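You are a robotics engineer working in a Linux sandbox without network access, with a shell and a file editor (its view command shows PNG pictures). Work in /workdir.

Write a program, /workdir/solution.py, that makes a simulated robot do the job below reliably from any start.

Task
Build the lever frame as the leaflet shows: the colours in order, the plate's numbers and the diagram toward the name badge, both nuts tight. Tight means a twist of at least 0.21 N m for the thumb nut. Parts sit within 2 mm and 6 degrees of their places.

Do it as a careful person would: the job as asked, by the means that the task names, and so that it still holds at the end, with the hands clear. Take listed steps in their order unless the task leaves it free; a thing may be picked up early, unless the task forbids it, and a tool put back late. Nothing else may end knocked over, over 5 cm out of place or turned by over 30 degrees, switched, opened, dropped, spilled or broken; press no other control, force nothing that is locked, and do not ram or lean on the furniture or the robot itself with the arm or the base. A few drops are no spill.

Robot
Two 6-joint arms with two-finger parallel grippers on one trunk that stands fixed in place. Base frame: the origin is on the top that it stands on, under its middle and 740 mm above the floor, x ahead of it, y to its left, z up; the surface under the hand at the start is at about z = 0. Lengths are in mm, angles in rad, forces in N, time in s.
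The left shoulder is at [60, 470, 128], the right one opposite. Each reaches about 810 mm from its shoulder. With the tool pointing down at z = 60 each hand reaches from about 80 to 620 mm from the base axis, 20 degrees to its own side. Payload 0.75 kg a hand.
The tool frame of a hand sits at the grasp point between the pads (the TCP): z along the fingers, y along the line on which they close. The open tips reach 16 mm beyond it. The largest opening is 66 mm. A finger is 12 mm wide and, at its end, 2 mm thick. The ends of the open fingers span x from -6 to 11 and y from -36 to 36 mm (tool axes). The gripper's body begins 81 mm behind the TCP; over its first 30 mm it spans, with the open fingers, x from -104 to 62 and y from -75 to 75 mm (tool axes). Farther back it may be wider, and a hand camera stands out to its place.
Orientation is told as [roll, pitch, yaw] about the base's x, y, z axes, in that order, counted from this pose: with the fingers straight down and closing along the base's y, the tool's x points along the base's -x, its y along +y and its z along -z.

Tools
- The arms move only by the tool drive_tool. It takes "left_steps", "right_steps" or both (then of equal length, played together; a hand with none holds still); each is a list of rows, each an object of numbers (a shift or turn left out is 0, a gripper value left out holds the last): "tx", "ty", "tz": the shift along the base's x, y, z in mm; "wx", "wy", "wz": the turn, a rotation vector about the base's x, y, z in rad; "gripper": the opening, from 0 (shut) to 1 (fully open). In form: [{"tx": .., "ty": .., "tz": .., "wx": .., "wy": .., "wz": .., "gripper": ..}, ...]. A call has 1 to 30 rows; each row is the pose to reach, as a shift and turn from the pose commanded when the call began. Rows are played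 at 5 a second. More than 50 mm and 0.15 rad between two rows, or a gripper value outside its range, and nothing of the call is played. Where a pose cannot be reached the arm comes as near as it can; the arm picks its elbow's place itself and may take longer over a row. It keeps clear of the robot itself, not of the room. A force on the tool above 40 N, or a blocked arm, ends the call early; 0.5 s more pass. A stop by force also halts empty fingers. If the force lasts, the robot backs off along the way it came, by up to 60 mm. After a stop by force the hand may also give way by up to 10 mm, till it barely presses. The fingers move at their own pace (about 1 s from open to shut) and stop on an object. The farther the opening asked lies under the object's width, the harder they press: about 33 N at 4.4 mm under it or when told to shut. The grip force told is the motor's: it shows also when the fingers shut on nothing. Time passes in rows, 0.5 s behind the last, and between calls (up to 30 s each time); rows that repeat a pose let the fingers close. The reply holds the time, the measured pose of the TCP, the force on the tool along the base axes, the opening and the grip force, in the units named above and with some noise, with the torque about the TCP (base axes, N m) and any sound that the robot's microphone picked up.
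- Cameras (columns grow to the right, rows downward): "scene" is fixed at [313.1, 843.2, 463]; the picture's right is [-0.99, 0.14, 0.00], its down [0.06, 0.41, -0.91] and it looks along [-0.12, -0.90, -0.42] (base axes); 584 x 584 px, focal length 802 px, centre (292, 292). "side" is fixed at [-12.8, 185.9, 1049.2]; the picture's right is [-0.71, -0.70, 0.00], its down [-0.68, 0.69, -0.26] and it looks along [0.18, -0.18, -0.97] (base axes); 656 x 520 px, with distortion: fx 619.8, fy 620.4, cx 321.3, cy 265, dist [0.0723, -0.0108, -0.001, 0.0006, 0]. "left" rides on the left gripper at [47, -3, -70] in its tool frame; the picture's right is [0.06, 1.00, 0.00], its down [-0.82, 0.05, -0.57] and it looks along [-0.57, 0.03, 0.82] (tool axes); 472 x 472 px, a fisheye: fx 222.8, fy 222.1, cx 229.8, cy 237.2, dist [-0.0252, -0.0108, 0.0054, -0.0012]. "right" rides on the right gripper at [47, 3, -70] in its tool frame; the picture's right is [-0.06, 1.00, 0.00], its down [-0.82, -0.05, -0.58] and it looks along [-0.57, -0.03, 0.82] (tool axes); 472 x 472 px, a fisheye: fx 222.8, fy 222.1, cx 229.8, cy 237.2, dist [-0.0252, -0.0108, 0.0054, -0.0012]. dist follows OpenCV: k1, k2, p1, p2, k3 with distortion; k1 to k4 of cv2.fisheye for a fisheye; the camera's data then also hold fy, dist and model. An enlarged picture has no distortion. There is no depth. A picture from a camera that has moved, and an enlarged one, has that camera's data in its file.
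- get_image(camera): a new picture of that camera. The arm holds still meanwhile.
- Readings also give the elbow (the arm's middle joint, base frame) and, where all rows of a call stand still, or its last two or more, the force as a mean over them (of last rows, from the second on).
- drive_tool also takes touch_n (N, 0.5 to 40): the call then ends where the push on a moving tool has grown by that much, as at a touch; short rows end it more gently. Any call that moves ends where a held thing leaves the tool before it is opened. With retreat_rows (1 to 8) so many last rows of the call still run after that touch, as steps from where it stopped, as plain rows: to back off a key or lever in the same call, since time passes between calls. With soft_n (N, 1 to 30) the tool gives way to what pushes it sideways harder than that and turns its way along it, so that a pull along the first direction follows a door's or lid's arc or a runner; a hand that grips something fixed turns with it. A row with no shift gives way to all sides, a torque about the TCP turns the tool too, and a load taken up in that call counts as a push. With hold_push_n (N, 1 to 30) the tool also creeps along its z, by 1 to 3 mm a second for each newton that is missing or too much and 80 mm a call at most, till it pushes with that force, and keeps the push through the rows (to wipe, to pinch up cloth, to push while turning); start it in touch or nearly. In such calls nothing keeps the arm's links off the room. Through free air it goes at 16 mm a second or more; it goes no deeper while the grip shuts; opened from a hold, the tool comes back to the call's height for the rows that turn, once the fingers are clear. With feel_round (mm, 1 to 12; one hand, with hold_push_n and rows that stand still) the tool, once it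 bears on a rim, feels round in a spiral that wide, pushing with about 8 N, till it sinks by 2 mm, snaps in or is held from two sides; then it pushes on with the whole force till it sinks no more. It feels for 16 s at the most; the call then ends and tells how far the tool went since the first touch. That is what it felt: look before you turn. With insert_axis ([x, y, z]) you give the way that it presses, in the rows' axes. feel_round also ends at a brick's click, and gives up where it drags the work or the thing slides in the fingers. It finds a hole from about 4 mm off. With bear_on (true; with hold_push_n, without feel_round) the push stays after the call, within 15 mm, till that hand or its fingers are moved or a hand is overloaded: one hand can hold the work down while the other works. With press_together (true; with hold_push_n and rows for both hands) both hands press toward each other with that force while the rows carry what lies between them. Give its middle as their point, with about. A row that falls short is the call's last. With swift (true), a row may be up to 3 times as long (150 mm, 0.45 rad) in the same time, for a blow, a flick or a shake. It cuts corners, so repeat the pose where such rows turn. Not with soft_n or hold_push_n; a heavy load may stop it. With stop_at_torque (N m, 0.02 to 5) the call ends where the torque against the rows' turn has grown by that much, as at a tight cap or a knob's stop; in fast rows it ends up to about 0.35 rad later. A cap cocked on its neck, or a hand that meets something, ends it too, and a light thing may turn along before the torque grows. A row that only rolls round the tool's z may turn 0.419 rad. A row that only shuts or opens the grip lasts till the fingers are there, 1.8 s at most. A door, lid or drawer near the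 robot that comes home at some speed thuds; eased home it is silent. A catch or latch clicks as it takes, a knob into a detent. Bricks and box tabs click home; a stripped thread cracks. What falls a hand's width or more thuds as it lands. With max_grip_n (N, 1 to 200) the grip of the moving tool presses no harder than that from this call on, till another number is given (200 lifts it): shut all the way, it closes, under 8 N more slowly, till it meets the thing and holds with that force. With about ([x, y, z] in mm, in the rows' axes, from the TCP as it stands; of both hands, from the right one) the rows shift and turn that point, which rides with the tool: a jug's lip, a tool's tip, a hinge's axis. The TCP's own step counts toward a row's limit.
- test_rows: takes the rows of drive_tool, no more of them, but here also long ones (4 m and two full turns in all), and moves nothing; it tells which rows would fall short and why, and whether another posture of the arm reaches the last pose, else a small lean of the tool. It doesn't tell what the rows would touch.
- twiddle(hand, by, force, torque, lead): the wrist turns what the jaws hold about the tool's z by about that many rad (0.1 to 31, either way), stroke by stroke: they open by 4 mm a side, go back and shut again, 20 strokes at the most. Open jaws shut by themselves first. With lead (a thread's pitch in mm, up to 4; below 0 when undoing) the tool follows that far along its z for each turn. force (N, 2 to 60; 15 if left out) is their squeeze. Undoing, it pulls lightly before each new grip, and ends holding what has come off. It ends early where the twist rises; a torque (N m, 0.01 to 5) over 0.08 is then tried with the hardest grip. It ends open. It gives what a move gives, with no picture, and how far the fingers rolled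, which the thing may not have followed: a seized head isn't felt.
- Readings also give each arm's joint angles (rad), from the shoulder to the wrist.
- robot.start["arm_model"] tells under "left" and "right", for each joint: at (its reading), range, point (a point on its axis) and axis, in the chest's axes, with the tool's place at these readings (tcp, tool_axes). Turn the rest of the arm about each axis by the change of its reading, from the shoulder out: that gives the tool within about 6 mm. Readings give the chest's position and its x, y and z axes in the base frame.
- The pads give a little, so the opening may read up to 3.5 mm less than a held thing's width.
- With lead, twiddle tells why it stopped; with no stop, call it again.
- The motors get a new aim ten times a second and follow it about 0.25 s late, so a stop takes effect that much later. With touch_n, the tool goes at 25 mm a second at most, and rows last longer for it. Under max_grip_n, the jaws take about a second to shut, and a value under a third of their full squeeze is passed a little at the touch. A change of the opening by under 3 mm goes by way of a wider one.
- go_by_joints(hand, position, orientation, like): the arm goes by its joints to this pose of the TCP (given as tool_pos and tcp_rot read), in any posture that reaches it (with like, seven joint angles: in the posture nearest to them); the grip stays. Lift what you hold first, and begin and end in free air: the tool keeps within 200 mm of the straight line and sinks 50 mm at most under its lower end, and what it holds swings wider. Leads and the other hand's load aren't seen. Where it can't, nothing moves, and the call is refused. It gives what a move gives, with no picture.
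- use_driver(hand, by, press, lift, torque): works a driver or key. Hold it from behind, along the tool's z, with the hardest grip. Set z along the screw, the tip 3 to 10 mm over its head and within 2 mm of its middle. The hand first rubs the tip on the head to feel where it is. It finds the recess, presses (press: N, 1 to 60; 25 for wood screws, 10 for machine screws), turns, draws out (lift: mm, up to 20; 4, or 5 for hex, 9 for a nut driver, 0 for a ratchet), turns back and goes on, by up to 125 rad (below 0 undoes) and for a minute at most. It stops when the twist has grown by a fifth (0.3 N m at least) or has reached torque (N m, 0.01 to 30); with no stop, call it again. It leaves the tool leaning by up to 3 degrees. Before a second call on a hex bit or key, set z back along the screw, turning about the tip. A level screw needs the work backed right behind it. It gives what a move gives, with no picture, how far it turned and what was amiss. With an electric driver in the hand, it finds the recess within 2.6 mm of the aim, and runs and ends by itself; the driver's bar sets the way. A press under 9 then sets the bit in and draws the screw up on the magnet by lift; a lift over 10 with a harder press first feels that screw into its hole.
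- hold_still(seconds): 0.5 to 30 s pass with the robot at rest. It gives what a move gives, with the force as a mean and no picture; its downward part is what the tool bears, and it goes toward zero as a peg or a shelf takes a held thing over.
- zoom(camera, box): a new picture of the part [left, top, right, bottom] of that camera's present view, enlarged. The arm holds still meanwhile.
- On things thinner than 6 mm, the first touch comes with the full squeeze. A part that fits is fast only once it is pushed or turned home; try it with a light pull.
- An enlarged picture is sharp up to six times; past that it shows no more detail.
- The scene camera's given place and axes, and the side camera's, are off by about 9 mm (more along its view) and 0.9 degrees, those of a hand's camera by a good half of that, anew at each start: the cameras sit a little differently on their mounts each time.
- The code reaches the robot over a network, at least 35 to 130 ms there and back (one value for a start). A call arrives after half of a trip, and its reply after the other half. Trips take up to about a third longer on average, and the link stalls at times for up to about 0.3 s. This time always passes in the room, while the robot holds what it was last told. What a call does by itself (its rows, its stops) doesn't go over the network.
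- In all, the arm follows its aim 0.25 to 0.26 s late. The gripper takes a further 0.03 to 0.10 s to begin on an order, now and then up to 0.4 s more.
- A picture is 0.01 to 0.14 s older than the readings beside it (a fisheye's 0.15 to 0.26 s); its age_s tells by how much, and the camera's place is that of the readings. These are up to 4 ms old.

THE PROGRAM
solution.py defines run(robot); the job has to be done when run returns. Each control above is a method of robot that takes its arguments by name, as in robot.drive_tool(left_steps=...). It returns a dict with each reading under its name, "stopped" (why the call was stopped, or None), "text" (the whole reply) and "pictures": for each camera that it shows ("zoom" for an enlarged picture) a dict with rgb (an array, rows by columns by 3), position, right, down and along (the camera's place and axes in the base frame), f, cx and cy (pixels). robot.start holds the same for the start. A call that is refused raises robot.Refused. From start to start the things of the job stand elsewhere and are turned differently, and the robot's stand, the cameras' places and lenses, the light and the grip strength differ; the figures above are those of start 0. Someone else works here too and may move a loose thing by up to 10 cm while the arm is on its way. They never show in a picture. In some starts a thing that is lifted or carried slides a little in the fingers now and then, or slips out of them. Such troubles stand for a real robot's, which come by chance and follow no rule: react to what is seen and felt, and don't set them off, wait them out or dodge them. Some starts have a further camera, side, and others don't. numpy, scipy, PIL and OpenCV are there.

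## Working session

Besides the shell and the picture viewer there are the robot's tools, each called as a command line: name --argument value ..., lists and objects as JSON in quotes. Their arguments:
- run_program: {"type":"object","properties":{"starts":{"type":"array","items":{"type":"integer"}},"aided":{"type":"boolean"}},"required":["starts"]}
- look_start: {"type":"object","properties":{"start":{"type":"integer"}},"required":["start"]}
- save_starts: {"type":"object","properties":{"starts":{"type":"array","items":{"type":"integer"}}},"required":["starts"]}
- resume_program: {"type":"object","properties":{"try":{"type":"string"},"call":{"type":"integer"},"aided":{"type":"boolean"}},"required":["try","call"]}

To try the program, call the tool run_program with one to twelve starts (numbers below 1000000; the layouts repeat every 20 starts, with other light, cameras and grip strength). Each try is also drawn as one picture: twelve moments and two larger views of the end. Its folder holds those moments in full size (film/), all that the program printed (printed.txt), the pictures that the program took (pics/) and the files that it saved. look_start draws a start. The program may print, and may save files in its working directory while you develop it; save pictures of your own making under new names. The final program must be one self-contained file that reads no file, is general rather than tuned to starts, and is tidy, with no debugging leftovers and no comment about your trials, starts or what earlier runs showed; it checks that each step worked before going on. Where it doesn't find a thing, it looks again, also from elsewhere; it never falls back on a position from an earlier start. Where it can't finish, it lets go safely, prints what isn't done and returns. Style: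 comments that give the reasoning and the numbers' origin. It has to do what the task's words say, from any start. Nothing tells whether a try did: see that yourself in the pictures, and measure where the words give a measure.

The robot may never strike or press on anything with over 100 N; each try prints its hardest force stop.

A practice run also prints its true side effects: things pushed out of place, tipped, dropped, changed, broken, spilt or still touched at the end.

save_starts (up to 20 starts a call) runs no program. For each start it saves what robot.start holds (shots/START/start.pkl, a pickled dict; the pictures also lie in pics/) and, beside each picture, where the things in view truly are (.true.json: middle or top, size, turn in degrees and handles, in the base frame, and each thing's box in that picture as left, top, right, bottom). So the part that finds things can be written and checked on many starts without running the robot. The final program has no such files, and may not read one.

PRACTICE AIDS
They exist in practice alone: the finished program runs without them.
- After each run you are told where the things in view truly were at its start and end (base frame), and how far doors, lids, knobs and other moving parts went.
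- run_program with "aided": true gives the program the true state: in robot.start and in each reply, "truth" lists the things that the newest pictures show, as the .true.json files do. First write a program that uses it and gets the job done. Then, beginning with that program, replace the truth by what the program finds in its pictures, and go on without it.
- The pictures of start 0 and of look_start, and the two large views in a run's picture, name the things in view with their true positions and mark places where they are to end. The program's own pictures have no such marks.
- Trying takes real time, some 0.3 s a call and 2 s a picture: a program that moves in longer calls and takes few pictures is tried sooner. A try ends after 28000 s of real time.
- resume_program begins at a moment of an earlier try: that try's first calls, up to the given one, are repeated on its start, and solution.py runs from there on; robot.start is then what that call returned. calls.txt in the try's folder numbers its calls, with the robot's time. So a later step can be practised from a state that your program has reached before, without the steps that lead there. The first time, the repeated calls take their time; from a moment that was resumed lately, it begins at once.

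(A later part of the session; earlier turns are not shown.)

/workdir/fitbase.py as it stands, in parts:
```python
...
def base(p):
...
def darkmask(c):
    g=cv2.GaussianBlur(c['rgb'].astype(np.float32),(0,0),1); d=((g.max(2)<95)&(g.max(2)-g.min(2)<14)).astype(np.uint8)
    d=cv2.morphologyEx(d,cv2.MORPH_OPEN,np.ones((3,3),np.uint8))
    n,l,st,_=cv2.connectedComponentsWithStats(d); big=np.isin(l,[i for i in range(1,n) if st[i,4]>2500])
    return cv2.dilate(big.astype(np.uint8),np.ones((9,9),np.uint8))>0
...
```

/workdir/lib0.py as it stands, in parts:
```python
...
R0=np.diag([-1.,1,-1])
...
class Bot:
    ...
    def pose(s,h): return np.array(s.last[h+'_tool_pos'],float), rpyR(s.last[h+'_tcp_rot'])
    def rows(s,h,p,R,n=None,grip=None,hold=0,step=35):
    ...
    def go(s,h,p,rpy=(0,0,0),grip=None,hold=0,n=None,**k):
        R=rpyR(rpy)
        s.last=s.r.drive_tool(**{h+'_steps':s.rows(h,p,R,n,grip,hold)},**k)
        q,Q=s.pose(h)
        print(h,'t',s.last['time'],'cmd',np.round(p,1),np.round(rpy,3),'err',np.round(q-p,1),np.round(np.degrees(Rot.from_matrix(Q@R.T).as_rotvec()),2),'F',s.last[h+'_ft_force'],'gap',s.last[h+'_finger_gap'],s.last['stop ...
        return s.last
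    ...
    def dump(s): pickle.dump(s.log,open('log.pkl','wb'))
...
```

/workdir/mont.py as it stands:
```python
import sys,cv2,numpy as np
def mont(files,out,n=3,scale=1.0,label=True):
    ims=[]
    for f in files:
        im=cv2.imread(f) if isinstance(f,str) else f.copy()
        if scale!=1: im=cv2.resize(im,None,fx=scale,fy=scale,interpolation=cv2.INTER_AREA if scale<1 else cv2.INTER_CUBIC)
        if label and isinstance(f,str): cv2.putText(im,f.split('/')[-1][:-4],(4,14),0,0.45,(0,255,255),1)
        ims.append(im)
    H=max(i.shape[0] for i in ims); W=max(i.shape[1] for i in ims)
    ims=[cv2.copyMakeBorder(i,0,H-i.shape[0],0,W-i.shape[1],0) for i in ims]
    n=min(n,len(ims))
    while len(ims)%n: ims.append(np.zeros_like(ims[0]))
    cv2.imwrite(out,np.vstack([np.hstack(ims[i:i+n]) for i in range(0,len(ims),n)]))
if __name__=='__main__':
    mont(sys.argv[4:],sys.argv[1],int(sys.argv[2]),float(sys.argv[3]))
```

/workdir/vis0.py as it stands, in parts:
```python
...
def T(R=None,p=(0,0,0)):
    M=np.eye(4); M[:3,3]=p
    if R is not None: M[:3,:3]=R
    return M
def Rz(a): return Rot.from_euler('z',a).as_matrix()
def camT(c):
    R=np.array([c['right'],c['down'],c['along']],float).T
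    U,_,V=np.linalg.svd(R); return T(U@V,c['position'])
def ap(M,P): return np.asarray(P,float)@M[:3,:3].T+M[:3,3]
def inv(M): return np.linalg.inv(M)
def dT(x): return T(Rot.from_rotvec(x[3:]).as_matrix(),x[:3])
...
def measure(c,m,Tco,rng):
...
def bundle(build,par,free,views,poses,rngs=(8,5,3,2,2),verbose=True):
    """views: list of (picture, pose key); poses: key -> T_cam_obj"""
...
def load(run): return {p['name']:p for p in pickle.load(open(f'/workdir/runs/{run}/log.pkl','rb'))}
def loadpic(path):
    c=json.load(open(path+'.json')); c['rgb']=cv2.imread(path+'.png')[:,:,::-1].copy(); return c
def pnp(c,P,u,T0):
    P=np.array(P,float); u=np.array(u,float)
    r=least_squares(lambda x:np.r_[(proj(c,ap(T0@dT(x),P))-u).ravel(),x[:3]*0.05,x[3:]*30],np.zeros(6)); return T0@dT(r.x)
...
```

View /workdir/v/a.png

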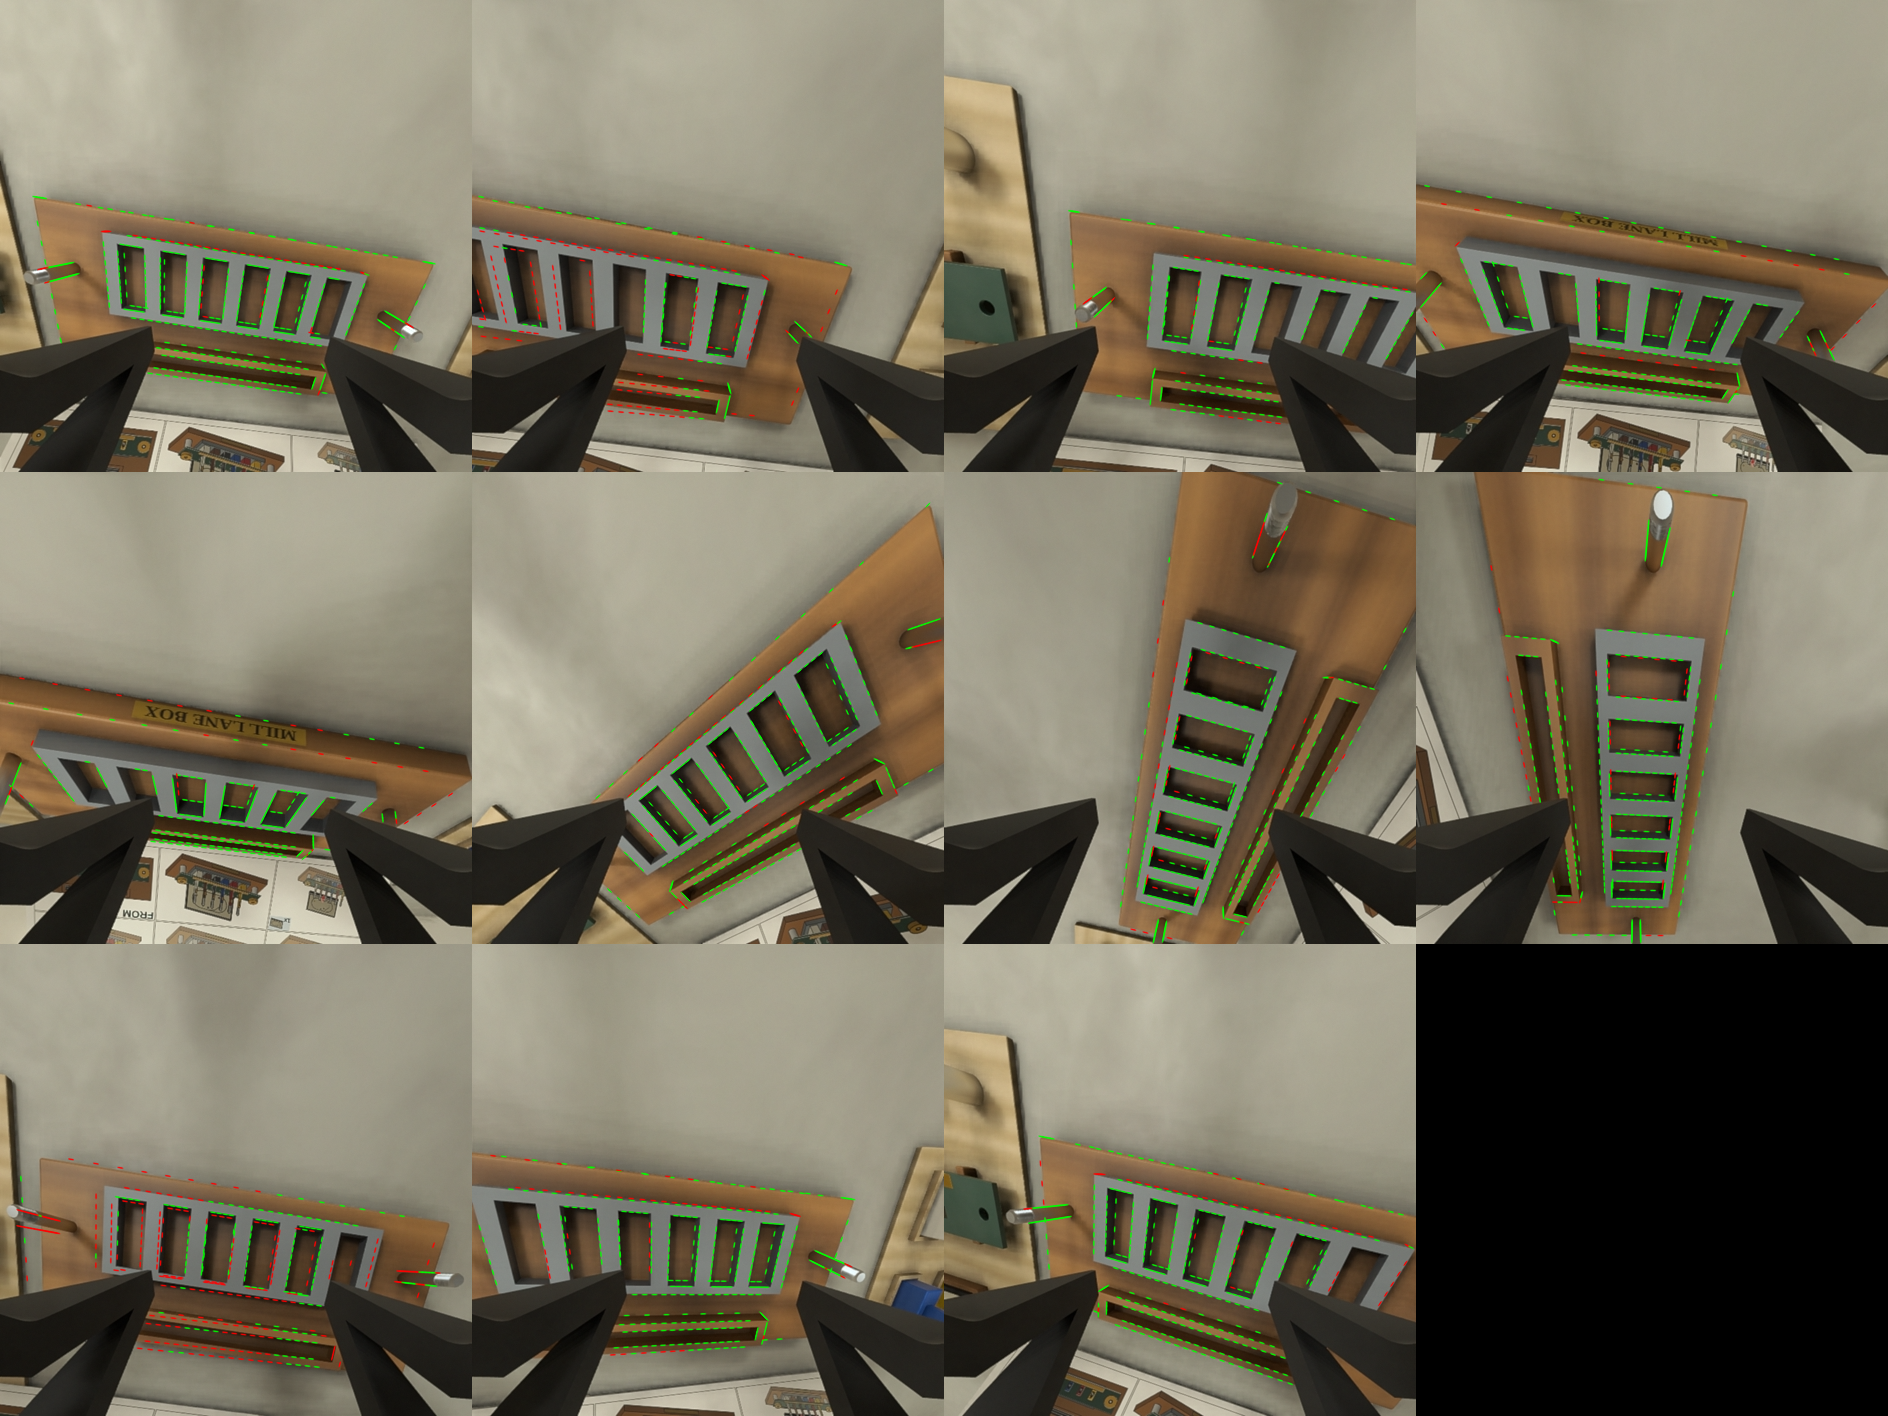

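```bash
cd /workdir; cat > fitbase2.py <<'EOF'
from fitbase import *
L=load('005_start13'); TB=T(Rz(np.radians(-91)),(287,35,0)); poses=pickle.load(open('poses_v.pkl','rb')); views=[]
E=inv(camT(L['v0']))@TB
for k in range(11):
    c=L[f'v{k}']; c['mask']=darkmask(c); views.append((c,k))
for k in(1,8):
    c=L[f'v{k}']; Q=poses[0]@inv(E)@inv(camT(c))@TB
    best=None
    rs=np.random.RandomState(0)
    for i in range(12):
        _,p=bundle(base,par,[],[(c,k)],{k:Q@dT(rs.randn(6)*[2,2,3,.01,.01,.01])},(8,5,3),False); z=measure(c,base(par),p[k],3); s=(z['ok']&(abs(z['d'])<0.7)).sum()
        if best is None or s>best[0]: best=(s,p[k])
    poses[k]=best[1]
c=loadpic('runs/002_start13/pics/007_zoom'); T0=inv(camT(c))@TB
poses['s13']=pnp(c,[(-145,60,16),(145,60,16),(-145,-60,16),(145,-60,16)],[(54,130),(615,160),(27,346),(610,377)],T0); views.append((c,'s13'))
free=[k for k in par if k not in('pitch','stz','top','topr','W2')]
par,poses=bundle(base,par,free,views,poses,(3,2,2))
pickle.dump((par,poses),open('base_fit.pkl','wb'))
for k in range(11):
    c=L[f'v{k}']; Tr=camT(c); Tt=TB@inv(poses[k]); z=measure(c,base(par),poses[k],3)
    print(k,'true-read pos',Tt[:3,3]-Tr[:3,3],'rot',np.degrees(Rot.from_matrix(Tt[:3,:3]@Tr[:3,:3].T).as_rotvec()),(z['ok']&(abs(z['d'])<0.7)).mean().round(2))
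# small steps
Q=poses[0]@inv(E)@inv(camT(L['s0']))@TB; 
for k in range(40):
    c=L[f's{k}']; c['mask']=darkmask(c)
    if k: Q=Q@inv(TB)@camT(L[f's{k-1}'])@inv(camT(c))@TB if 0 else inv(camT(c))@camT(L[f's{k-1}'])@Q
    _,p=bundle(base,par,[],[(c,k)],{k:Q},(8,5,3,2) if k==0 else (3,2),False); Q=p[k]
    Tr=camT(c); Tt=TB@inv(Q); rd=c['read']; tcp=np.array(rd['left_tool_pos']); tt=ap(Tt@inv(Tr),tcp)
    print(k,'cmd',c['cmd']['left'][0],'read',tcp,'true-read',tt-tcp,'rot',np.degrees(Rot.from_matrix(Tt[:3,:3]@Tr[:3,:3].T).as_rotvec()),'readrot',np.degrees(rd['left_tcp_rot']))
EOF
time python3 fitbase2.py
```

```text
n 4566 med 0.075 {'L': 144.11, 'W': 59.34, 'H': 17.16, 'gx': 93.93, 'gy': 27.97, 'gc': -17.57, 'gz': 28.99, 'sx': 9.31, 'sy': 22.25, 'rx': 87.81, 'ry': 11.96, 'rc': 44.34, 'rz': 30.86, 'ix': 80.41, 'iy': 6.37, 'stx': 121.91, 'sty': -17.54, 'sr': 3.91}
0 true-read pos [ 5.97  1.37 15.04] rot [-2.18  4.35  3.71] 0.62
1 true-read pos [ 5.62 -0.19 14.88] rot [-2.27  4.31  4.71] 0.36
2 true-read pos [ 8.11  1.81 14.77] rot [-1.77  4.43  3.32] 0.37
3 true-read pos [ 0.51  1.65 11.52] rot [-1.75  4.29  4.66] 0.44
4 true-read pos [-1.34  3.37  8.05] rot [-1.43  3.94  5.05] 0.36
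5 true-read pos [ 2.98 -0.07 13.6 ] rot [-1.82  4.86  4.1 ] 0.55
6 true-read pos [-0.69  1.47 10.65] rot [-1.45  4.72  4.33] 0.56
7 true-read pos [ 7.91  7.23 12.26] rot [-1.59  3.6   3.73] 0.57
8 true-read pos [11.51  2.58 15.53] rot [-2.25  4.21  3.67] 0.52
9 true-read pos [ 7.3  -1.69 13.28] rot [-1.89  4.09  3.66] 0.48
10 true-read pos [ 7.15  3.81 15.79] rot [-2.38  4.7   4.5 ] 0.51
0 cmd [270.  35. 120.] read [268.   38.3 119.9] true-read [ 0.7   1.78 11.42] rot [-2.15  4.47  4.26] readrot [-0.23 -0.11  0.11]
1 cmd [271.  35. 120.] read [268.4  37.6 120.4] true-read [ 0.8   1.84 11.32] rot [-2.18  4.41  4.24] readrot [-0.11 -0.11  0.11]
2 cmd [272.  35. 120.] read [268.8  37.7 120.5] true-read [ 0.87  1.75 11.38] rot [-2.18  4.44  4.25] readrot [-0.11 -0.11  0.23]
3 cmd [273.  35. 120.] read [269.7  37.9 120. ] true-read [ 0.47  1.66 11.21] rot [-2.16  4.41  4.25] readrot [-0.11 -0.11  0.23]
4 cmd [274.  35. 120.] read [271.2  38.4 119.8] true-read [ 0.6   1.6  11.24] rot [-2.2   4.36  4.24] readrot [-0.11 -0.11  0.29]
5 cmd [276.  35. 120.] read [273.   37.7 119.4] true-read [ 0.77  1.72 11.33] rot [-2.21  4.45  4.23] readrot [-0.11 -0.11  0.29]
6 cmd [278.  35. 120.] read [274.8  37.5 119.7] true-read [ 0.67  1.83 11.47] rot [-2.22  4.44  4.24] readrot [-0.11 -0.11  0.23]
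7 cmd [277.  35. 120.] read [274.9  37.5 119.8] true-read [ 0.83  1.81 11.25] rot [-2.19  4.44  4.23] readrot [-0.11 -0.11  0.23]
8 cmd [276.  35. 120.] read [275.   37.4 119.8] true-read [ 0.74  1.85 11.23] rot [-2.2   4.44  4.23] readrot [-0.11 -0.11  0.23]
9 cmd [275.  35. 120.] read [274.4  37.1 119.7] true-read [ 0.81  1.81 11.23] rot [-2.22  4.42  4.21] readrot [-0.11 -0.11  0.23]
10 cmd [274.  35. 120.] read [273.8  36.9 119.8] true-read [ 0.77  1.83 11.27] rot [-2.21  4.44  4.22] readrot [-0.11 -0.11  0.23]
11 cmd [272.  35. 120.] read [272.3  36.9 118.8] true-read [ 0.7   1.73 11.46] rot [-2.17  4.44  4.24] readrot [ 0.   -0.11  0.23]
12 cmd [270.  35. 120.] read [269.6  37.  117.1] true-read [ 0.72  1.82 11.33] rot [-2.17  4.4   4.26] readrot [0.17 0.   0.23]
13 cmd [268.  35. 120.] read [267.2  35.8 116.9] true-read [ 0.92  1.57 11.52] rot [-2.14  4.48  4.28] readrot [0.17 0.   0.11]
14 cmd [268.  36. 120.] read [266.8  36.8 115.7] true-read [ 0.94  1.52 11.4 ] rot [-2.13  4.47  4.3 ] readrot [0.52 0.11 0.11]
15 cmd [268.  37. 120.] read [266.5  38.2 113.9] true-read [ 0.68  1.4  11.46] rot [-2.1   4.48  4.3 ] readrot [0.69 0.17 0.11]
16 cmd [268.  38. 120.] read [266.4  38.7 113.4] true-read [ 0.97  1.5  11.41] rot [-2.11  4.48  4.33] readrot [0.69 0.29 0.17]
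17 cmd [268.  39. 120.] read [266.3  38.8 113.2] true-read [ 0.91  1.52 11.46] rot [-2.12  4.48  4.34] readrot [0.69 0.29 0.17]
18 cmd [268.  41. 120.] read [266.4  41.1 112.2] true-read [ 0.73  1.48 11.51] rot [-2.08  4.41  4.36] readrot [0.92 0.29 0.17]
19 cmd [268.  43. 120.] read [266.4  43.5 112.5] true-read [ 0.62  1.54 11.33] rot [-2.12  4.43  4.37] readrot [0.92 0.29 0.17]
20 cmd [268.  42. 120.] read [266.5  43.4 112.6] true-read [ 0.69  1.58 11.31] rot [-2.12  4.43  4.37] readrot [0.8  0.29 0.17]
21 cmd [268.  41. 120.] read [266.5  43.4 112.7] true-read [ 0.69  1.55 11.32] rot [-2.12  4.43  4.37] readrot [0.8  0.29 0.17]
22 cmd [268.  40. 120.] read [266.6  43.4 112.9] true-read [ 0.75  1.39 11.06] rot [-2.14  4.42  4.37] readrot [0.8  0.29 0.17]
23 cmd [268.  39. 120.] read [266.5  43.1 113. ] true-read [ 0.68  1.37 11.07] rot [-2.13  4.44  4.37] readrot [0.8  0.17 0.17]
24 cmd [268.  37. 120.] read [266.5  41.8 114.5] true-read [ 0.71  1.44 11.21] rot [-2.13  4.45  4.34] readrot [0.52 0.11 0.23]
25 cmd [268.  35. 120.] read [265.9  39.2 117.7] true-read [ 0.5   1.58 11.34] rot [-2.16  4.44  4.29] readrot [ 0.11 -0.11  0.06]
26 cmd [268.  33. 120.] read [266.6  37.1 119.7] true-read [ 0.63  1.67 11.56] rot [-2.17  4.46  4.25] readrot [-0.11 -0.23  0.17]
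27 cmd [268.  33. 121.] read [266.7  36.8 120.2] true-read [ 0.61  1.55 11.62] rot [-2.15  4.45  4.25] readrot [-0.11 -0.23  0.17]
28 cmd [268.  33. 122.] read [266.8  36.6 120.2] true-read [ 0.83  1.77 11.39] rot [-2.14  4.44  4.25] readrot [-0.11 -0.23  0.17]
29 cmd [268.  33. 123.] read [266.7  36.8 121.8] true-read [ 0.7   1.68 11.37] rot [-2.14  4.45  4.2 ] readrot [ 0.   -0.11  0.17]
30 cmd [268.  33. 124.] read [266.8  36.6 121.9] true-read [ 0.69  1.57 11.51] rot [-2.15  4.44  4.2 ] readrot [ 0.   -0.11  0.17]
31 cmd [268.  33. 126.] read [266.5  37.2 122.6] true-read [ 0.71  1.72 11.4 ] rot [-2.15  4.43  4.22] readrot [0.17 0.   0.17]
32 cmd [268.  33. 128.] read [266.4  37.2 123.9] true-read [ 0.93  1.61 11.24] rot [-2.15  4.48  4.18] readrot [0.17 0.   0.17]
33 cmd [268.  33. 127.] read [267.   36.2 124.9] true-read [ 0.72  1.76 11.32] rot [-2.15  4.46  4.19] readrot [ 0.   -0.11  0.17]
34 cmd [268.  33. 126.] read [267.1  36.1 125.1] true-read [ 0.68  1.75 11.33] rot [-2.14  4.46  4.2 ] readrot [ 0.   -0.11  0.17]
35 cmd [268.  33. 125.] read [267.3  35.5 125.1] true-read [ 0.74  1.67 11.34] rot [-2.12  4.47  4.17] readrot [-0.11 -0.23  0.17]
36 cmd [268.  33. 124.] read [267.3  35.5 125. ] true-read [ 0.7   1.69 11.26] rot [-2.13  4.44  4.18] readrot [-0.11 -0.23  0.17]
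37 cmd [268.  33. 122.] read [267.7  34.9 124.4] true-read [ 0.97  1.74 11.55] rot [-2.15  4.51  4.19] readrot [-0.4  -0.29  0.17]
38 cmd [268.  33. 120.] read [267.5  35.1 122.5] true-read [ 0.9   1.75 11.45] rot [-2.14  4.46  4.2 ] readrot [-0.29 -0.29  0.17]
39 cmd [268.  33. 118.] read [267.2  35.7 120.5] true-read [ 1.05  1.89 11.44] rot [-2.15  4.46  4.24] readrot [-0.23 -0.29  0.11]
real	0m30.686s
user	0m32.804s
sys	0m0.339s
```

```bash
cd /workdir; A=runs/005_start13; python3 mont.py v/a.png 3 1 $A/g1.png $A/g2.png $A/fzleft0.25.png $A/fright1.png $A/fright0.5.png $A/fzright0.5.png
```

```text
(no output)
```

View /workdir/v/a.png

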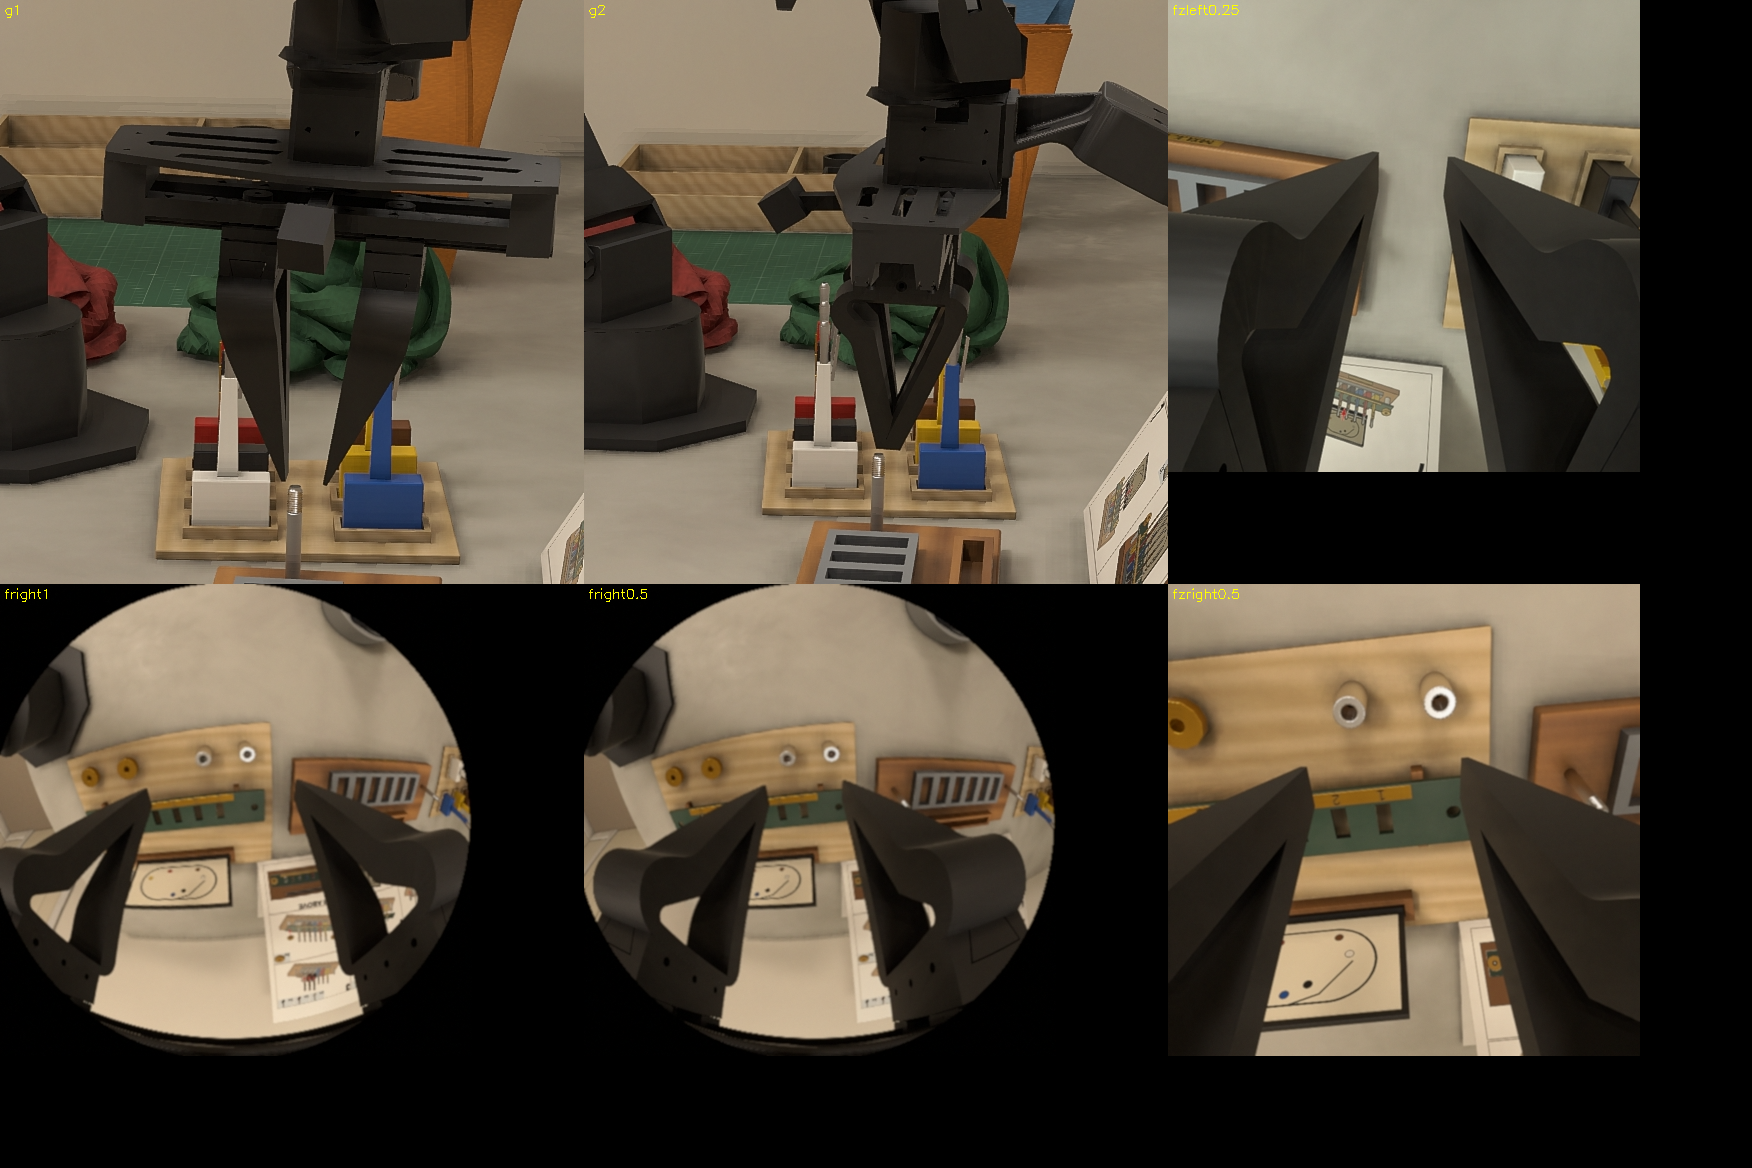

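```bash
cd /workdir; cat >> lib0.py <<'EOF'
JI=[0,1,3,4,5,6]
class Kin:
    def __init__(s,start,h):
        m=start['arm_model'][h]; s.q0=np.array(m['at'])[JI]; s.pt=np.array(m['point'])[JI]+start['chest position']; s.ax=np.array(m['axis'])[JI]; s.ax/=np.linalg.norm(s.ax,axis=1,keepdims=True)
        s.p=np.array(m['tcp'])+start['chest position']; U,_,V=np.linalg.svd(np.array(m['tool_axes']).T); s.R=U@V
    def fk(s,q):
        R=np.eye(3); t=np.zeros(3); A=[]; P=[]
        for i in range(6):
            A.append(R@s.ax[i]); P.append(R@s.pt[i]+t)
            r=Rot.from_rotvec(s.ax[i]*(q[i]-s.q0[i])).as_matrix(); t=t+R@(s.pt[i]-r@s.pt[i]); R=R@r
        p=R@s.p+t; A=np.array(A)
        return p,R@s.R,np.vstack([np.cross(A,p-np.array(P)).T,A.T])
    def ik(s,p,R,q):
        q=np.array(q,float)
        for _ in range(8):
            a,B,J=s.fk(q); q+=np.linalg.solve(J,np.r_[p-a,Rot.from_matrix(R@B.T).as_rotvec()])
        return q
EOF
cat lib0.py > solution.py; cat >> solution.py <<'EOF'
import time
def run(robot):
    np.set_printoptions(precision=2,suppress=True,linewidth=170)
    b=Bot(robot); h='left'; K=Kin(robot.start,h)
    b.go('right',[230,-300,260]); b.go(h,[270,35,160],hold=3)
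    q=np.array(b.last[h+'_joint angles'])[JI]; print('fk err',K.fk(q)[0]-b.pose(h)[0])
    qc=K.ik(*b.cmd[h],q); q0=qc.copy(); out=[]
    def state(tag):
        qm=K.ik(*b.pose(h),qc); out.append((tag,b.last['time'],qc.copy(),qm,b.pose(h)[0],b.last[h+'_ft_force'],b.last[h+'_ft_torque'])); return qm
    def path(qs):
        p0,Ra=b.cmd[h]; rows=[]
        for x in qs:
            p,R,_=K.fk(x); rows.append(dict(zip(('tx','ty','tz','wx','wy','wz'),map(float,np.r_[p-p0,Rot.from_matrix(R@Ra.T).as_rotvec()]))))
        b.cmd[h]=(p,R); b.last=robot.drive_tool(**{h+'_steps':rows})
    t=time.time()
    # slow triangle in all joints at once
    for d in [1]*12+[-1]*24+[1]*24:
        qc=qc+d*0.003; path([qc]); state('tri')
    # creep
    for i in range(8): b.last=robot.hold_still(seconds=0.5 if i<4 else 3); state('creep')
    # repeatability of one approach
    J=K.fk(q0)[2]; print(np.linalg.solve(J,[0,0,-10,0,0,0])*1000)
    D=np.sign(np.linalg.solve(J,[0,0,-10,0,0,0]))*0.03
    for i in range(6):
        qc=q0.copy(); path([q0-D/2,q0-D,q0-D,q0-D*.6,q0-D*.3,q0-D*.1,q0]); state('rep')
        if i>3:
            for j in range(3): b.last=robot.hold_still(seconds=0.5); state('rep+')
    print('real',time.time()-t)
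    pickle.dump(out,open('fr.pkl','wb'))
EOF
```

```text
(no output)
```

run_program --starts '[13,2]' --aided true

```text
start 13: the program ran to its end; ended at 92 s after 82 calls; force stops 0; side effects: none; picture: runs/006_start13/film.png
truly, at the start (base frame, mm): lever frame base middle [287.0, 35.0, 36.0], turned -91.0 degrees; yellow signal lever middle [313.0, 336.0, 67.0], turned -86.0 degrees; red signal lever middle [224.0, 386.0, 67.0], turned -86.0 degrees; blue signal lever middle [317.0, 280.0, 67.0], turned -86.0 degrees; black signal lever middle [228.0, 330.0, 67.0], turned -86.0 degrees; brown signal lever middle [310.0, 392.0, 67.0], turned -86.0 degrees; white signal lever middle [232.0, 275.0, 67.0], turned -86.0 degrees; slotted plate middle [283.0, -287.0, 21.0], turned -90.0 degrees; spacer pillar middle [204.0, -171.0, 23.0], turned -90.0 degrees; spacer pillar middle [203.0, -221.0, 23.0], turned -90.0 degrees; track diagram middle [373.0, -287.0, 60.0], turned -90.0 degrees; thumb nut middle [205.0, -326.0, 13.0], turned 90.0 degrees; thumb nut middle [205.0, -391.0, 13.0], turned 90.0 degrees; fittings board middle [287.0, -287.0, 10.0], turned -90.0 degrees; lever frame leaflet middle [500.0, 47.0, 133.0], turned -90.0 degrees; lever board middle [271.0, 333.0, 7.0], turned -86.0 degrees
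truly, at the end (base frame, mm): lever frame base middle [287.0, 35.0, 36.0], turned -91.0 degrees; yellow signal lever middle [313.0, 336.0, 67.0], turned -86.0 degrees; red signal lever middle [224.0, 386.0, 67.0], turned -86.0 degrees; blue signal lever middle [317.0, 280.0, 67.0], turned -86.0 degrees; black signal lever middle [228.0, 330.0, 67.0], turned -86.0 degrees; brown signal lever middle [310.0, 392.0, 67.0], turned -86.0 degrees; white signal lever middle [232.0, 275.0, 67.0], turned -86.0 degrees; slotted plate middle [283.0, -287.0, 21.0], turned -90.0 degrees; spacer pillar middle [204.0, -171.0, 23.0], turned -90.0 degrees; spacer pillar middle [203.0, -221.0, 23.0], turned -90.0 degrees; track diagram middle [373.0, -287.0, 60.0], turned -90.0 degrees; thumb nut middle [205.0, -326.0, 13.0], turned 90.0 degrees; thumb nut middle [205.0, -391.0, 13.0], turned 90.0 degrees; lever frame leaflet middle [500.0, 47.0, 133.0], turned -90.0 degrees; fittings board middle [287.0, -287.0, 10.0], turned -90.0 degrees; lever board middle [271.0, 333.0, 7.0], turned -86.0 degrees
right t 1.8 cmd [ 230 -300  260] [0 0 0] err [5.9 2.5 4.7] [ 0.12 -0.29  0.23] F [1.2, 1.5, 1.1] gap 66.3 
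left t 4.0 cmd [270  35 160] [0 0 0] err [-0.9  4.4  0.1] [ 0.17  0.11 -0.11] F [-2.2, 4.1, -0.8] gap 65.9 
fk err [-0.32  0.05 -0.73]
[ -0.     1.73  30.57   0.   -32.3   -0.03]
real 96.86435294151306

start 2: the program crashed; ended at 73 s after 71 calls; force stops 0; side effects: none; picture: runs/006_start2/film.png
truly, at the start (base frame, mm): lever frame base middle [269.0, 43.0, 36.0], turned -75.0 degrees; yellow signal lever middle [323.0, 330.0, 67.0], turned -90.0 degrees; red signal lever middle [237.0, 386.0, 67.0], turned -90.0 degrees; blue signal lever middle [323.0, 274.0, 67.0], turned -90.0 degrees; black signal lever middle [237.0, 330.0, 67.0], turned -90.0 degrees; brown signal lever middle [323.0, 386.0, 67.0], turned -90.0 degrees; white signal lever middle [237.0, 274.0, 67.0], turned -90.0 degrees; slotted plate middle [285.0, -285.0, 21.0], turned -90.0 degrees; spacer pillar middle [205.0, -170.0, 23.0], turned -90.0 degrees; spacer pillar middle [205.0, -220.0, 23.0], turned -90.0 degrees; track diagram middle [375.0, -285.0, 60.0], turned -90.0 degrees; thumb nut middle [208.0, -325.0, 13.0], turned 90.0 degrees; thumb nut middle [208.0, -390.0, 13.0], turned 90.0 degrees; fittings board middle [290.0, -285.0, 10.0], turned -90.0 degrees; lever frame leaflet middle [500.0, 50.0, 133.0], turned -90.0 degrees; lever board middle [280.0, 330.0, 7.0], turned -90.0 degrees
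truly, at the end (base frame, mm): lever frame base middle [269.0, 43.0, 36.0], turned -75.0 degrees; yellow signal lever middle [323.0, 330.0, 67.0], turned -90.0 degrees; red signal lever middle [237.0, 386.0, 67.0], turned -90.0 degrees; blue signal lever middle [323.0, 274.0, 67.0], turned -90.0 degrees; black signal lever middle [237.0, 330.0, 67.0], turned -90.0 degrees; brown signal lever middle [323.0, 386.0, 67.0], turned -90.0 degrees; white signal lever middle [237.0, 274.0, 67.0], turned -90.0 degrees; slotted plate middle [285.0, -285.0, 21.0], turned -90.0 degrees; spacer pillar middle [205.0, -170.0, 23.0], turned -90.0 degrees; spacer pillar middle [205.0, -220.0, 23.0], turned -90.0 degrees; track diagram middle [375.0, -285.0, 60.0], turned -90.0 degrees; thumb nut middle [208.0, -325.0, 13.0], turned 90.0 degrees; thumb nut middle [208.0, -390.0, 13.0], turned 90.0 degrees; lever frame leaflet middle [500.0, 50.0, 133.0], turned -90.0 degrees; fittings board middle [290.0, -285.0, 10.0], turned -90.0 degrees; lever board middle [280.0, 330.0, 7.0], turned -90.0 degrees
right t 1.9 cmd [ 230 -300  260] [0 0 0] err [1.3 1.7 2. ] [ 0.29 -0.17  0.  ] F [1.2, 2.0, 2.4] gap 65.9 
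left t 4.1 cmd [270  35 160] [0 0 0] err [-2.4  4.5 -0.5] [ 0.4  -0.12 -0.17] F [-1.5, 2.9, -0.7] gap 66.1 
fk err [ 0.32  0.11 -0.5 ]
[  0.     1.72  30.6   -0.   -32.32  -0.02]
Traceback (most recent call last):
  File "solution.py", line 88, in run
    qc=q0.copy(); path([q0-D/2,q0-D,q0-D,q0-D*.6,q0-D*.3,q0-D*.1,q0]); state('rep')
                  ~~~~^^^^^^^^^^^^^^^^^^^^^^^^^^^^^^^^^^^^^^^^^^^^^^^
  File "solution.py", line 77, in path
    b.cmd[h]=(p,R); b.last=robot.drive_tool(**{h+'_steps':rows})
                           ~~~~~~~~~~~~~~~~^^^^^^^^^^^^^^^^^^^^^
Refused: row 1 steps farther than a row can; nothing moved
```

```bash
cd /workdir; python3 -c "import matplotlib; print(matplotlib.__version__)"; python3 -c "
import pickle,numpy as np
np.set_printoptions(precision=1,suppress=True,linewidth=170)
o=pickle.load(open('runs/006_start13/fr.pkl','rb')); q0=o[0][2]-0.003
for i,(tag,t,qc,qm,p,F,Tq) in enumerate(o):
    if tag!='tri' or i%2==1: print(tag,t,'c',round((qc-q0)[0]*1e3,1),'q',(qm-q0)*1e3,'p',p)
"
```

```text
tri 5.7 c 6.0 q [ 3.2 -7.4 24.6 -1.7 -6.9  0.3] p [267.1  38.2 156.2]
tri 7.3 c 12.0 q [12.   1.1 22.8  3.8  1.  14.7] p [261.9  36.8 152.7]
tri 8.9 c 18.0 q [18.4  7.1 22.5 10.6  9.5 17.4] p [257.3  36.3 150. ]
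tri 10.7 c 24.0 q [23.7 16.2 22.7 18.5 26.6 21.6] p [252.2  37.6 145.8]
tri 12.6 c 30.0 q [30.  17.6 35.8 22.5 23.5 27.1] p [247.8  38.2 141.4]
tri 14.3 c 36.0 q [35.1 22.4 47.6 28.6 29.7 37.6] p [242.9  40.3 136. ]
tri 15.9 c 30.0 q [34.3 21.8 48.1 25.8 28.6 37.1] p [243.8  40.6 136.1]
tri 17.6 c 24.0 q [28.6 21.6 41.8 18.9 22.5 32.5] p [248.6  39.8 137.8]
tri 19.2 c 18.0 q [21.7 22.8 28.9 11.9 19.4 26.8] p [254.3  38.4 140.8]
tri 20.9 c 12.0 q [18.9 20.7 31.1  6.8  5.3 17.7] p [257.4  37.3 141. ]
tri 22.6 c 6.0 q [ 9.2 19.1 26.6  3.7  0.3  8.5] p [263.   37.7 143. ]
tri 24.2 c 0.0 q [ 6.4 17.1 18.9 -6.  -0.1  6.6] p [266.7  37.5 146.2]
tri 25.8 c -6.0 q [-5.4 12.7  4.2 -4.3 -3.5 -3.2] p [273.2  36.4 152.6]
tri 27.4 c -12.0 q [ -8.2   6.6   1.1 -13.9  -6.7  -3.4] p [276.6  36.8 156.5]
tri 29.1 c -18.0 q [-13.9   1.5  -5.8 -20.7 -17.1  -9. ] p [281.8  35.6 161.1]
tri 30.8 c -24.0 q [-21.5  -2.1 -13.7 -25.2 -18.4 -23.7] p [286.7  36.1 165.3]
tri 32.5 c -30.0 q [-27.1 -11.9 -14.3 -30.9 -27.1 -30.6] p [290.8  36.6 170.4]
tri 34.1 c -36.0 q [-31.7 -18.1 -16.5 -38.5 -38.6 -31.6] p [295.3  36.2 174.3]
tri 35.7 c -30.0 q [-27.4 -24.7 -15.9 -38.3 -40.  -27.7] p [293.3  35.3 177.4]
tri 37.4 c -24.0 q [-25.  -25.3  -7.8 -29.  -39.2 -27.2] p [289.8  35.5 175.1]
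tri 39.4 c -18.0 q [-19.1 -25.2  -4.  -25.  -29.6 -23. ] p [285.3  36.2 173.7]
tri 41.0 c -12.0 q [-13.7 -24.7   1.5 -17.1 -27.7 -11.6] p [280.9  35.6 171.7]
tri 42.7 c -6.0 q [ -9.  -18.2   3.8 -11.4 -14.6  -6.8] p [276.6  36.6 167.7]
tri 44.3 c 0.0 q [ -3.3 -14.9  15.9  -6.  -11.7  -1. ] p [271.8  37.6 162.4]
tri 46.0 c 6.0 q [  6.2 -12.4  23.6  -1.7  -7.6   6.3] p [265.9  37.4 158.9]
tri 47.8 c 12.0 q [15.3 -0.8 25.   4.8  3.5 12.8] p [259.9  37.  153. ]
tri 49.5 c 18.0 q [16.9  9.  26.  10.2 13.9 11.8] p [257.3  38.1 148.1]
tri 51.1 c 24.0 q [22.9 10.  33.8 15.4 14.6 26.2] p [253.   38.2 145.4]
tri 52.9 c 30.0 q [31.2 15.5 46.1 21.4 18.8 33.1] p [246.9  39.4 139.4]
tri 54.6 c 36.0 q [37.1 25.  45.6 27.5 28.7 35.8] p [242.5  39.4 135.3]
creep 55.7 c 36.0 q [37.1 25.1 46.1 27.5 28.1 35.7] p [242.5  39.4 135.1]
creep 56.9 c 36.0 q [37.2 24.6 47.2 27.5 27.5 35.8] p [242.4  39.5 135. ]
creep 58.0 c 36.0 q [36.9 25.  47.  28.4 27.7 35.4] p [242.4  39.5 134.9]
creep 59.1 c 36.0 q [37.  26.6 44.9 28.5 30.5 35.4] p [242.3  39.5 134.8]
creep 62.7 c 36.0 q [36.6 25.8 46.9 28.5 29.3 35. ] p [242.4  39.8 134.6]
creep 66.3 c 36.0 q [37.3 27.  46.  27.8 30.8 35.7] p [242.2  39.8 134.3]
creep 69.9 c 36.0 q [37.7 28.1 45.6 28.7 30.5 36. ] p [241.9  39.5 133.9]
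creep 73.5 c 36.0 q [38.  28.7 45.6 28.5 30.7 37.3] p [241.8  39.5 133.6]
rep 75.5 c 0.0 q [  6.9 -12.7   3.5 -10.5  -1.3   7.3] p [268.5  35.3 165.1]
rep 77.6 c 0.0 q [  5.7 -13.4  13.7 -12.3 -11.6   4.2] p [269.3  35.8 162.4]
rep 79.6 c 0.0 q [  6.  -12.1   9.5  -9.1  -6.2   4.4] p [268.5  35.6 163. ]
rep 81.6 c 0.0 q [  6.  -10.6   2.4 -10.5  -2.4   4.4] p [269.1  35.  164.4]
rep 83.6 c 0.0 q [  4.4 -15.   14.1 -10.9  -8.8   2.9] p [269.3  36.6 163. ]
rep+ 84.7 c 0.0 q [  4.4 -15.   14.7 -10.9  -9.4   2.9] p [269.3  36.6 162.8]
rep+ 85.9 c 0.0 q [  3.9 -13.2  12.6 -10.   -6.4   2.3] p [269.3  36.7 162.6]
rep+ 87.0 c 0.0 q [  3.8 -13.5  13.4 -10.   -6.9   2.3] p [269.3  36.8 162.5]
rep 89.0 c 0.0 q [  4.1 -13.    0.6  -7.8   0.9   1.3] p [269.3  35.5 166.1]
rep+ 90.1 c 0.0 q [  4.  -13.3   2.1  -7.8  -0.3   1.2] p [269.3  35.6 165.8]
rep+ 91.2 c 0.0 q [  4.4 -12.4   1.3  -8.6   1.4   0.7] p [269.2  35.7 165.6]
rep+ 92.3 c 0.0 q [  3.8 -12.2   2.   -6.8   1.4   0. ] p [269.1  35.8 165.3]Traceback (most recent call last):
  File "<string>", line 1, in <module>
    import matplotlib; print(matplotlib.__version__)
    ^^^^^^^^^^^^^^^^^
ModuleNotFoundError: No module named 'matplotlib'
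```

```bash
cd /workdir; cat lib0.py > solution.py; cat >> solution.py <<'EOF'
import time
def run(robot):
    np.set_printoptions(precision=1,suppress=True,linewidth=170)
    b=Bot(robot); h='left'; K=Kin(robot.start,h)
    b.go(h,[270,100,160],hold=3); out=[]
    p=np.array([270,100,160.]); t=time.time()
    def mv(tag,d,n=1,hold=0,**k):
        p[:]+=d; b.last=robot.drive_tool(left_steps=b.rows(h,p,R0,n,None,hold),**k)
        out.append((tag,b.last['time'],p.copy(),b.pose(h)[0],np.array(b.last['left_tcp_rot']),np.array(b.last['left_joint angles'])[JI],b.last['left_ft_force']))
    for i in range(6): mv('zero',[0,0,0])
    for i in range(14): mv('x.2',[0.2,0,0])
    for i in range(14): mv('z-.5',[0,0,-.5])
    for i in range(8): mv('z-.5n4',[0,0,-.5],n=4)
    for i in range(5): mv('up',[0,0,12],n=2); mv('down',[0,0,-12],n=2,hold=2)
    for i in range(5): mv('up',[0,0,12],n=2); mv('downslow',[0,0,-12],n=12)
    for i in range(4): mv('up',[0,0,12],n=2); mv('downtouch',[0,0,-12],n=2,touch_n=20)
    print('real',time.time()-t)
    pickle.dump(out,open('fr.pkl','wb'))
EOF
```

```text
(no output)
```

run_program --starts '[13]' --aided true

```text
start 13: the program ran to its end; ended at 82 s after 71 calls; force stops 0; side effects: none; picture: runs/007_start13/film.png
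truly, at the start (base frame, mm): lever frame base middle [287.0, 35.0, 36.0], turned -91.0 degrees; yellow signal lever middle [313.0, 336.0, 67.0], turned -86.0 degrees; red signal lever middle [224.0, 386.0, 67.0], turned -86.0 degrees; blue signal lever middle [317.0, 280.0, 67.0], turned -86.0 degrees; black signal lever middle [228.0, 330.0, 67.0], turned -86.0 degrees; brown signal lever middle [310.0, 392.0, 67.0], turned -86.0 degrees; white signal lever middle [232.0, 275.0, 67.0], turned -86.0 degrees; slotted plate middle [283.0, -287.0, 21.0], turned -90.0 degrees; spacer pillar middle [204.0, -171.0, 23.0], turned -90.0 degrees; spacer pillar middle [203.0, -221.0, 23.0], turned -90.0 degrees; track diagram middle [373.0, -287.0, 60.0], turned -90.0 degrees; thumb nut middle [205.0, -326.0, 13.0], turned 90.0 degrees; thumb nut middle [205.0, -391.0, 13.0], turned 90.0 degrees; fittings board middle [287.0, -287.0, 10.0], turned -90.0 degrees; lever frame leaflet middle [500.0, 47.0, 133.0], turned -90.0 degrees; lever board middle [271.0, 333.0, 7.0], turned -86.0 degrees
truly, at the end (base frame, mm): lever frame base middle [287.0, 35.0, 36.0], turned -91.0 degrees; yellow signal lever middle [313.0, 336.0, 67.0], turned -86.0 degrees; red signal lever middle [224.0, 386.0, 67.0], turned -86.0 degrees; blue signal lever middle [317.0, 280.0, 67.0], turned -86.0 degrees; black signal lever middle [228.0, 330.0, 67.0], turned -86.0 degrees; brown signal lever middle [310.0, 392.0, 67.0], turned -86.0 degrees; white signal lever middle [232.0, 275.0, 67.0], turned -86.0 degrees; slotted plate middle [283.0, -287.0, 21.0], turned -90.0 degrees; spacer pillar middle [204.0, -171.0, 23.0], turned -90.0 degrees; spacer pillar middle [203.0, -221.0, 23.0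], turned -90.0 degrees; track diagram middle [373.0, -287.0, 60.0], turned -90.0 degrees; thumb nut middle [205.0, -326.0, 13.0], turned 90.0 degrees; thumb nut middle [205.0, -391.0, 13.0], turned 90.0 degrees; lever frame leaflet middle [500.0, 47.0, 133.0], turned -90.0 degrees; fittings board middle [287.0, -287.0, 10.0], turned -90.0 degrees; lever board middle [271.0, 333.0, 7.0], turned -86.0 degrees
left t 2.0 cmd [270 100 160] [0 0 0] err [-2.1 -0.4  2.2] [-0.3 -0.3 -0. ] F [1.2, -0.4, 1.0] gap 65.9 
real 79.22163105010986
```

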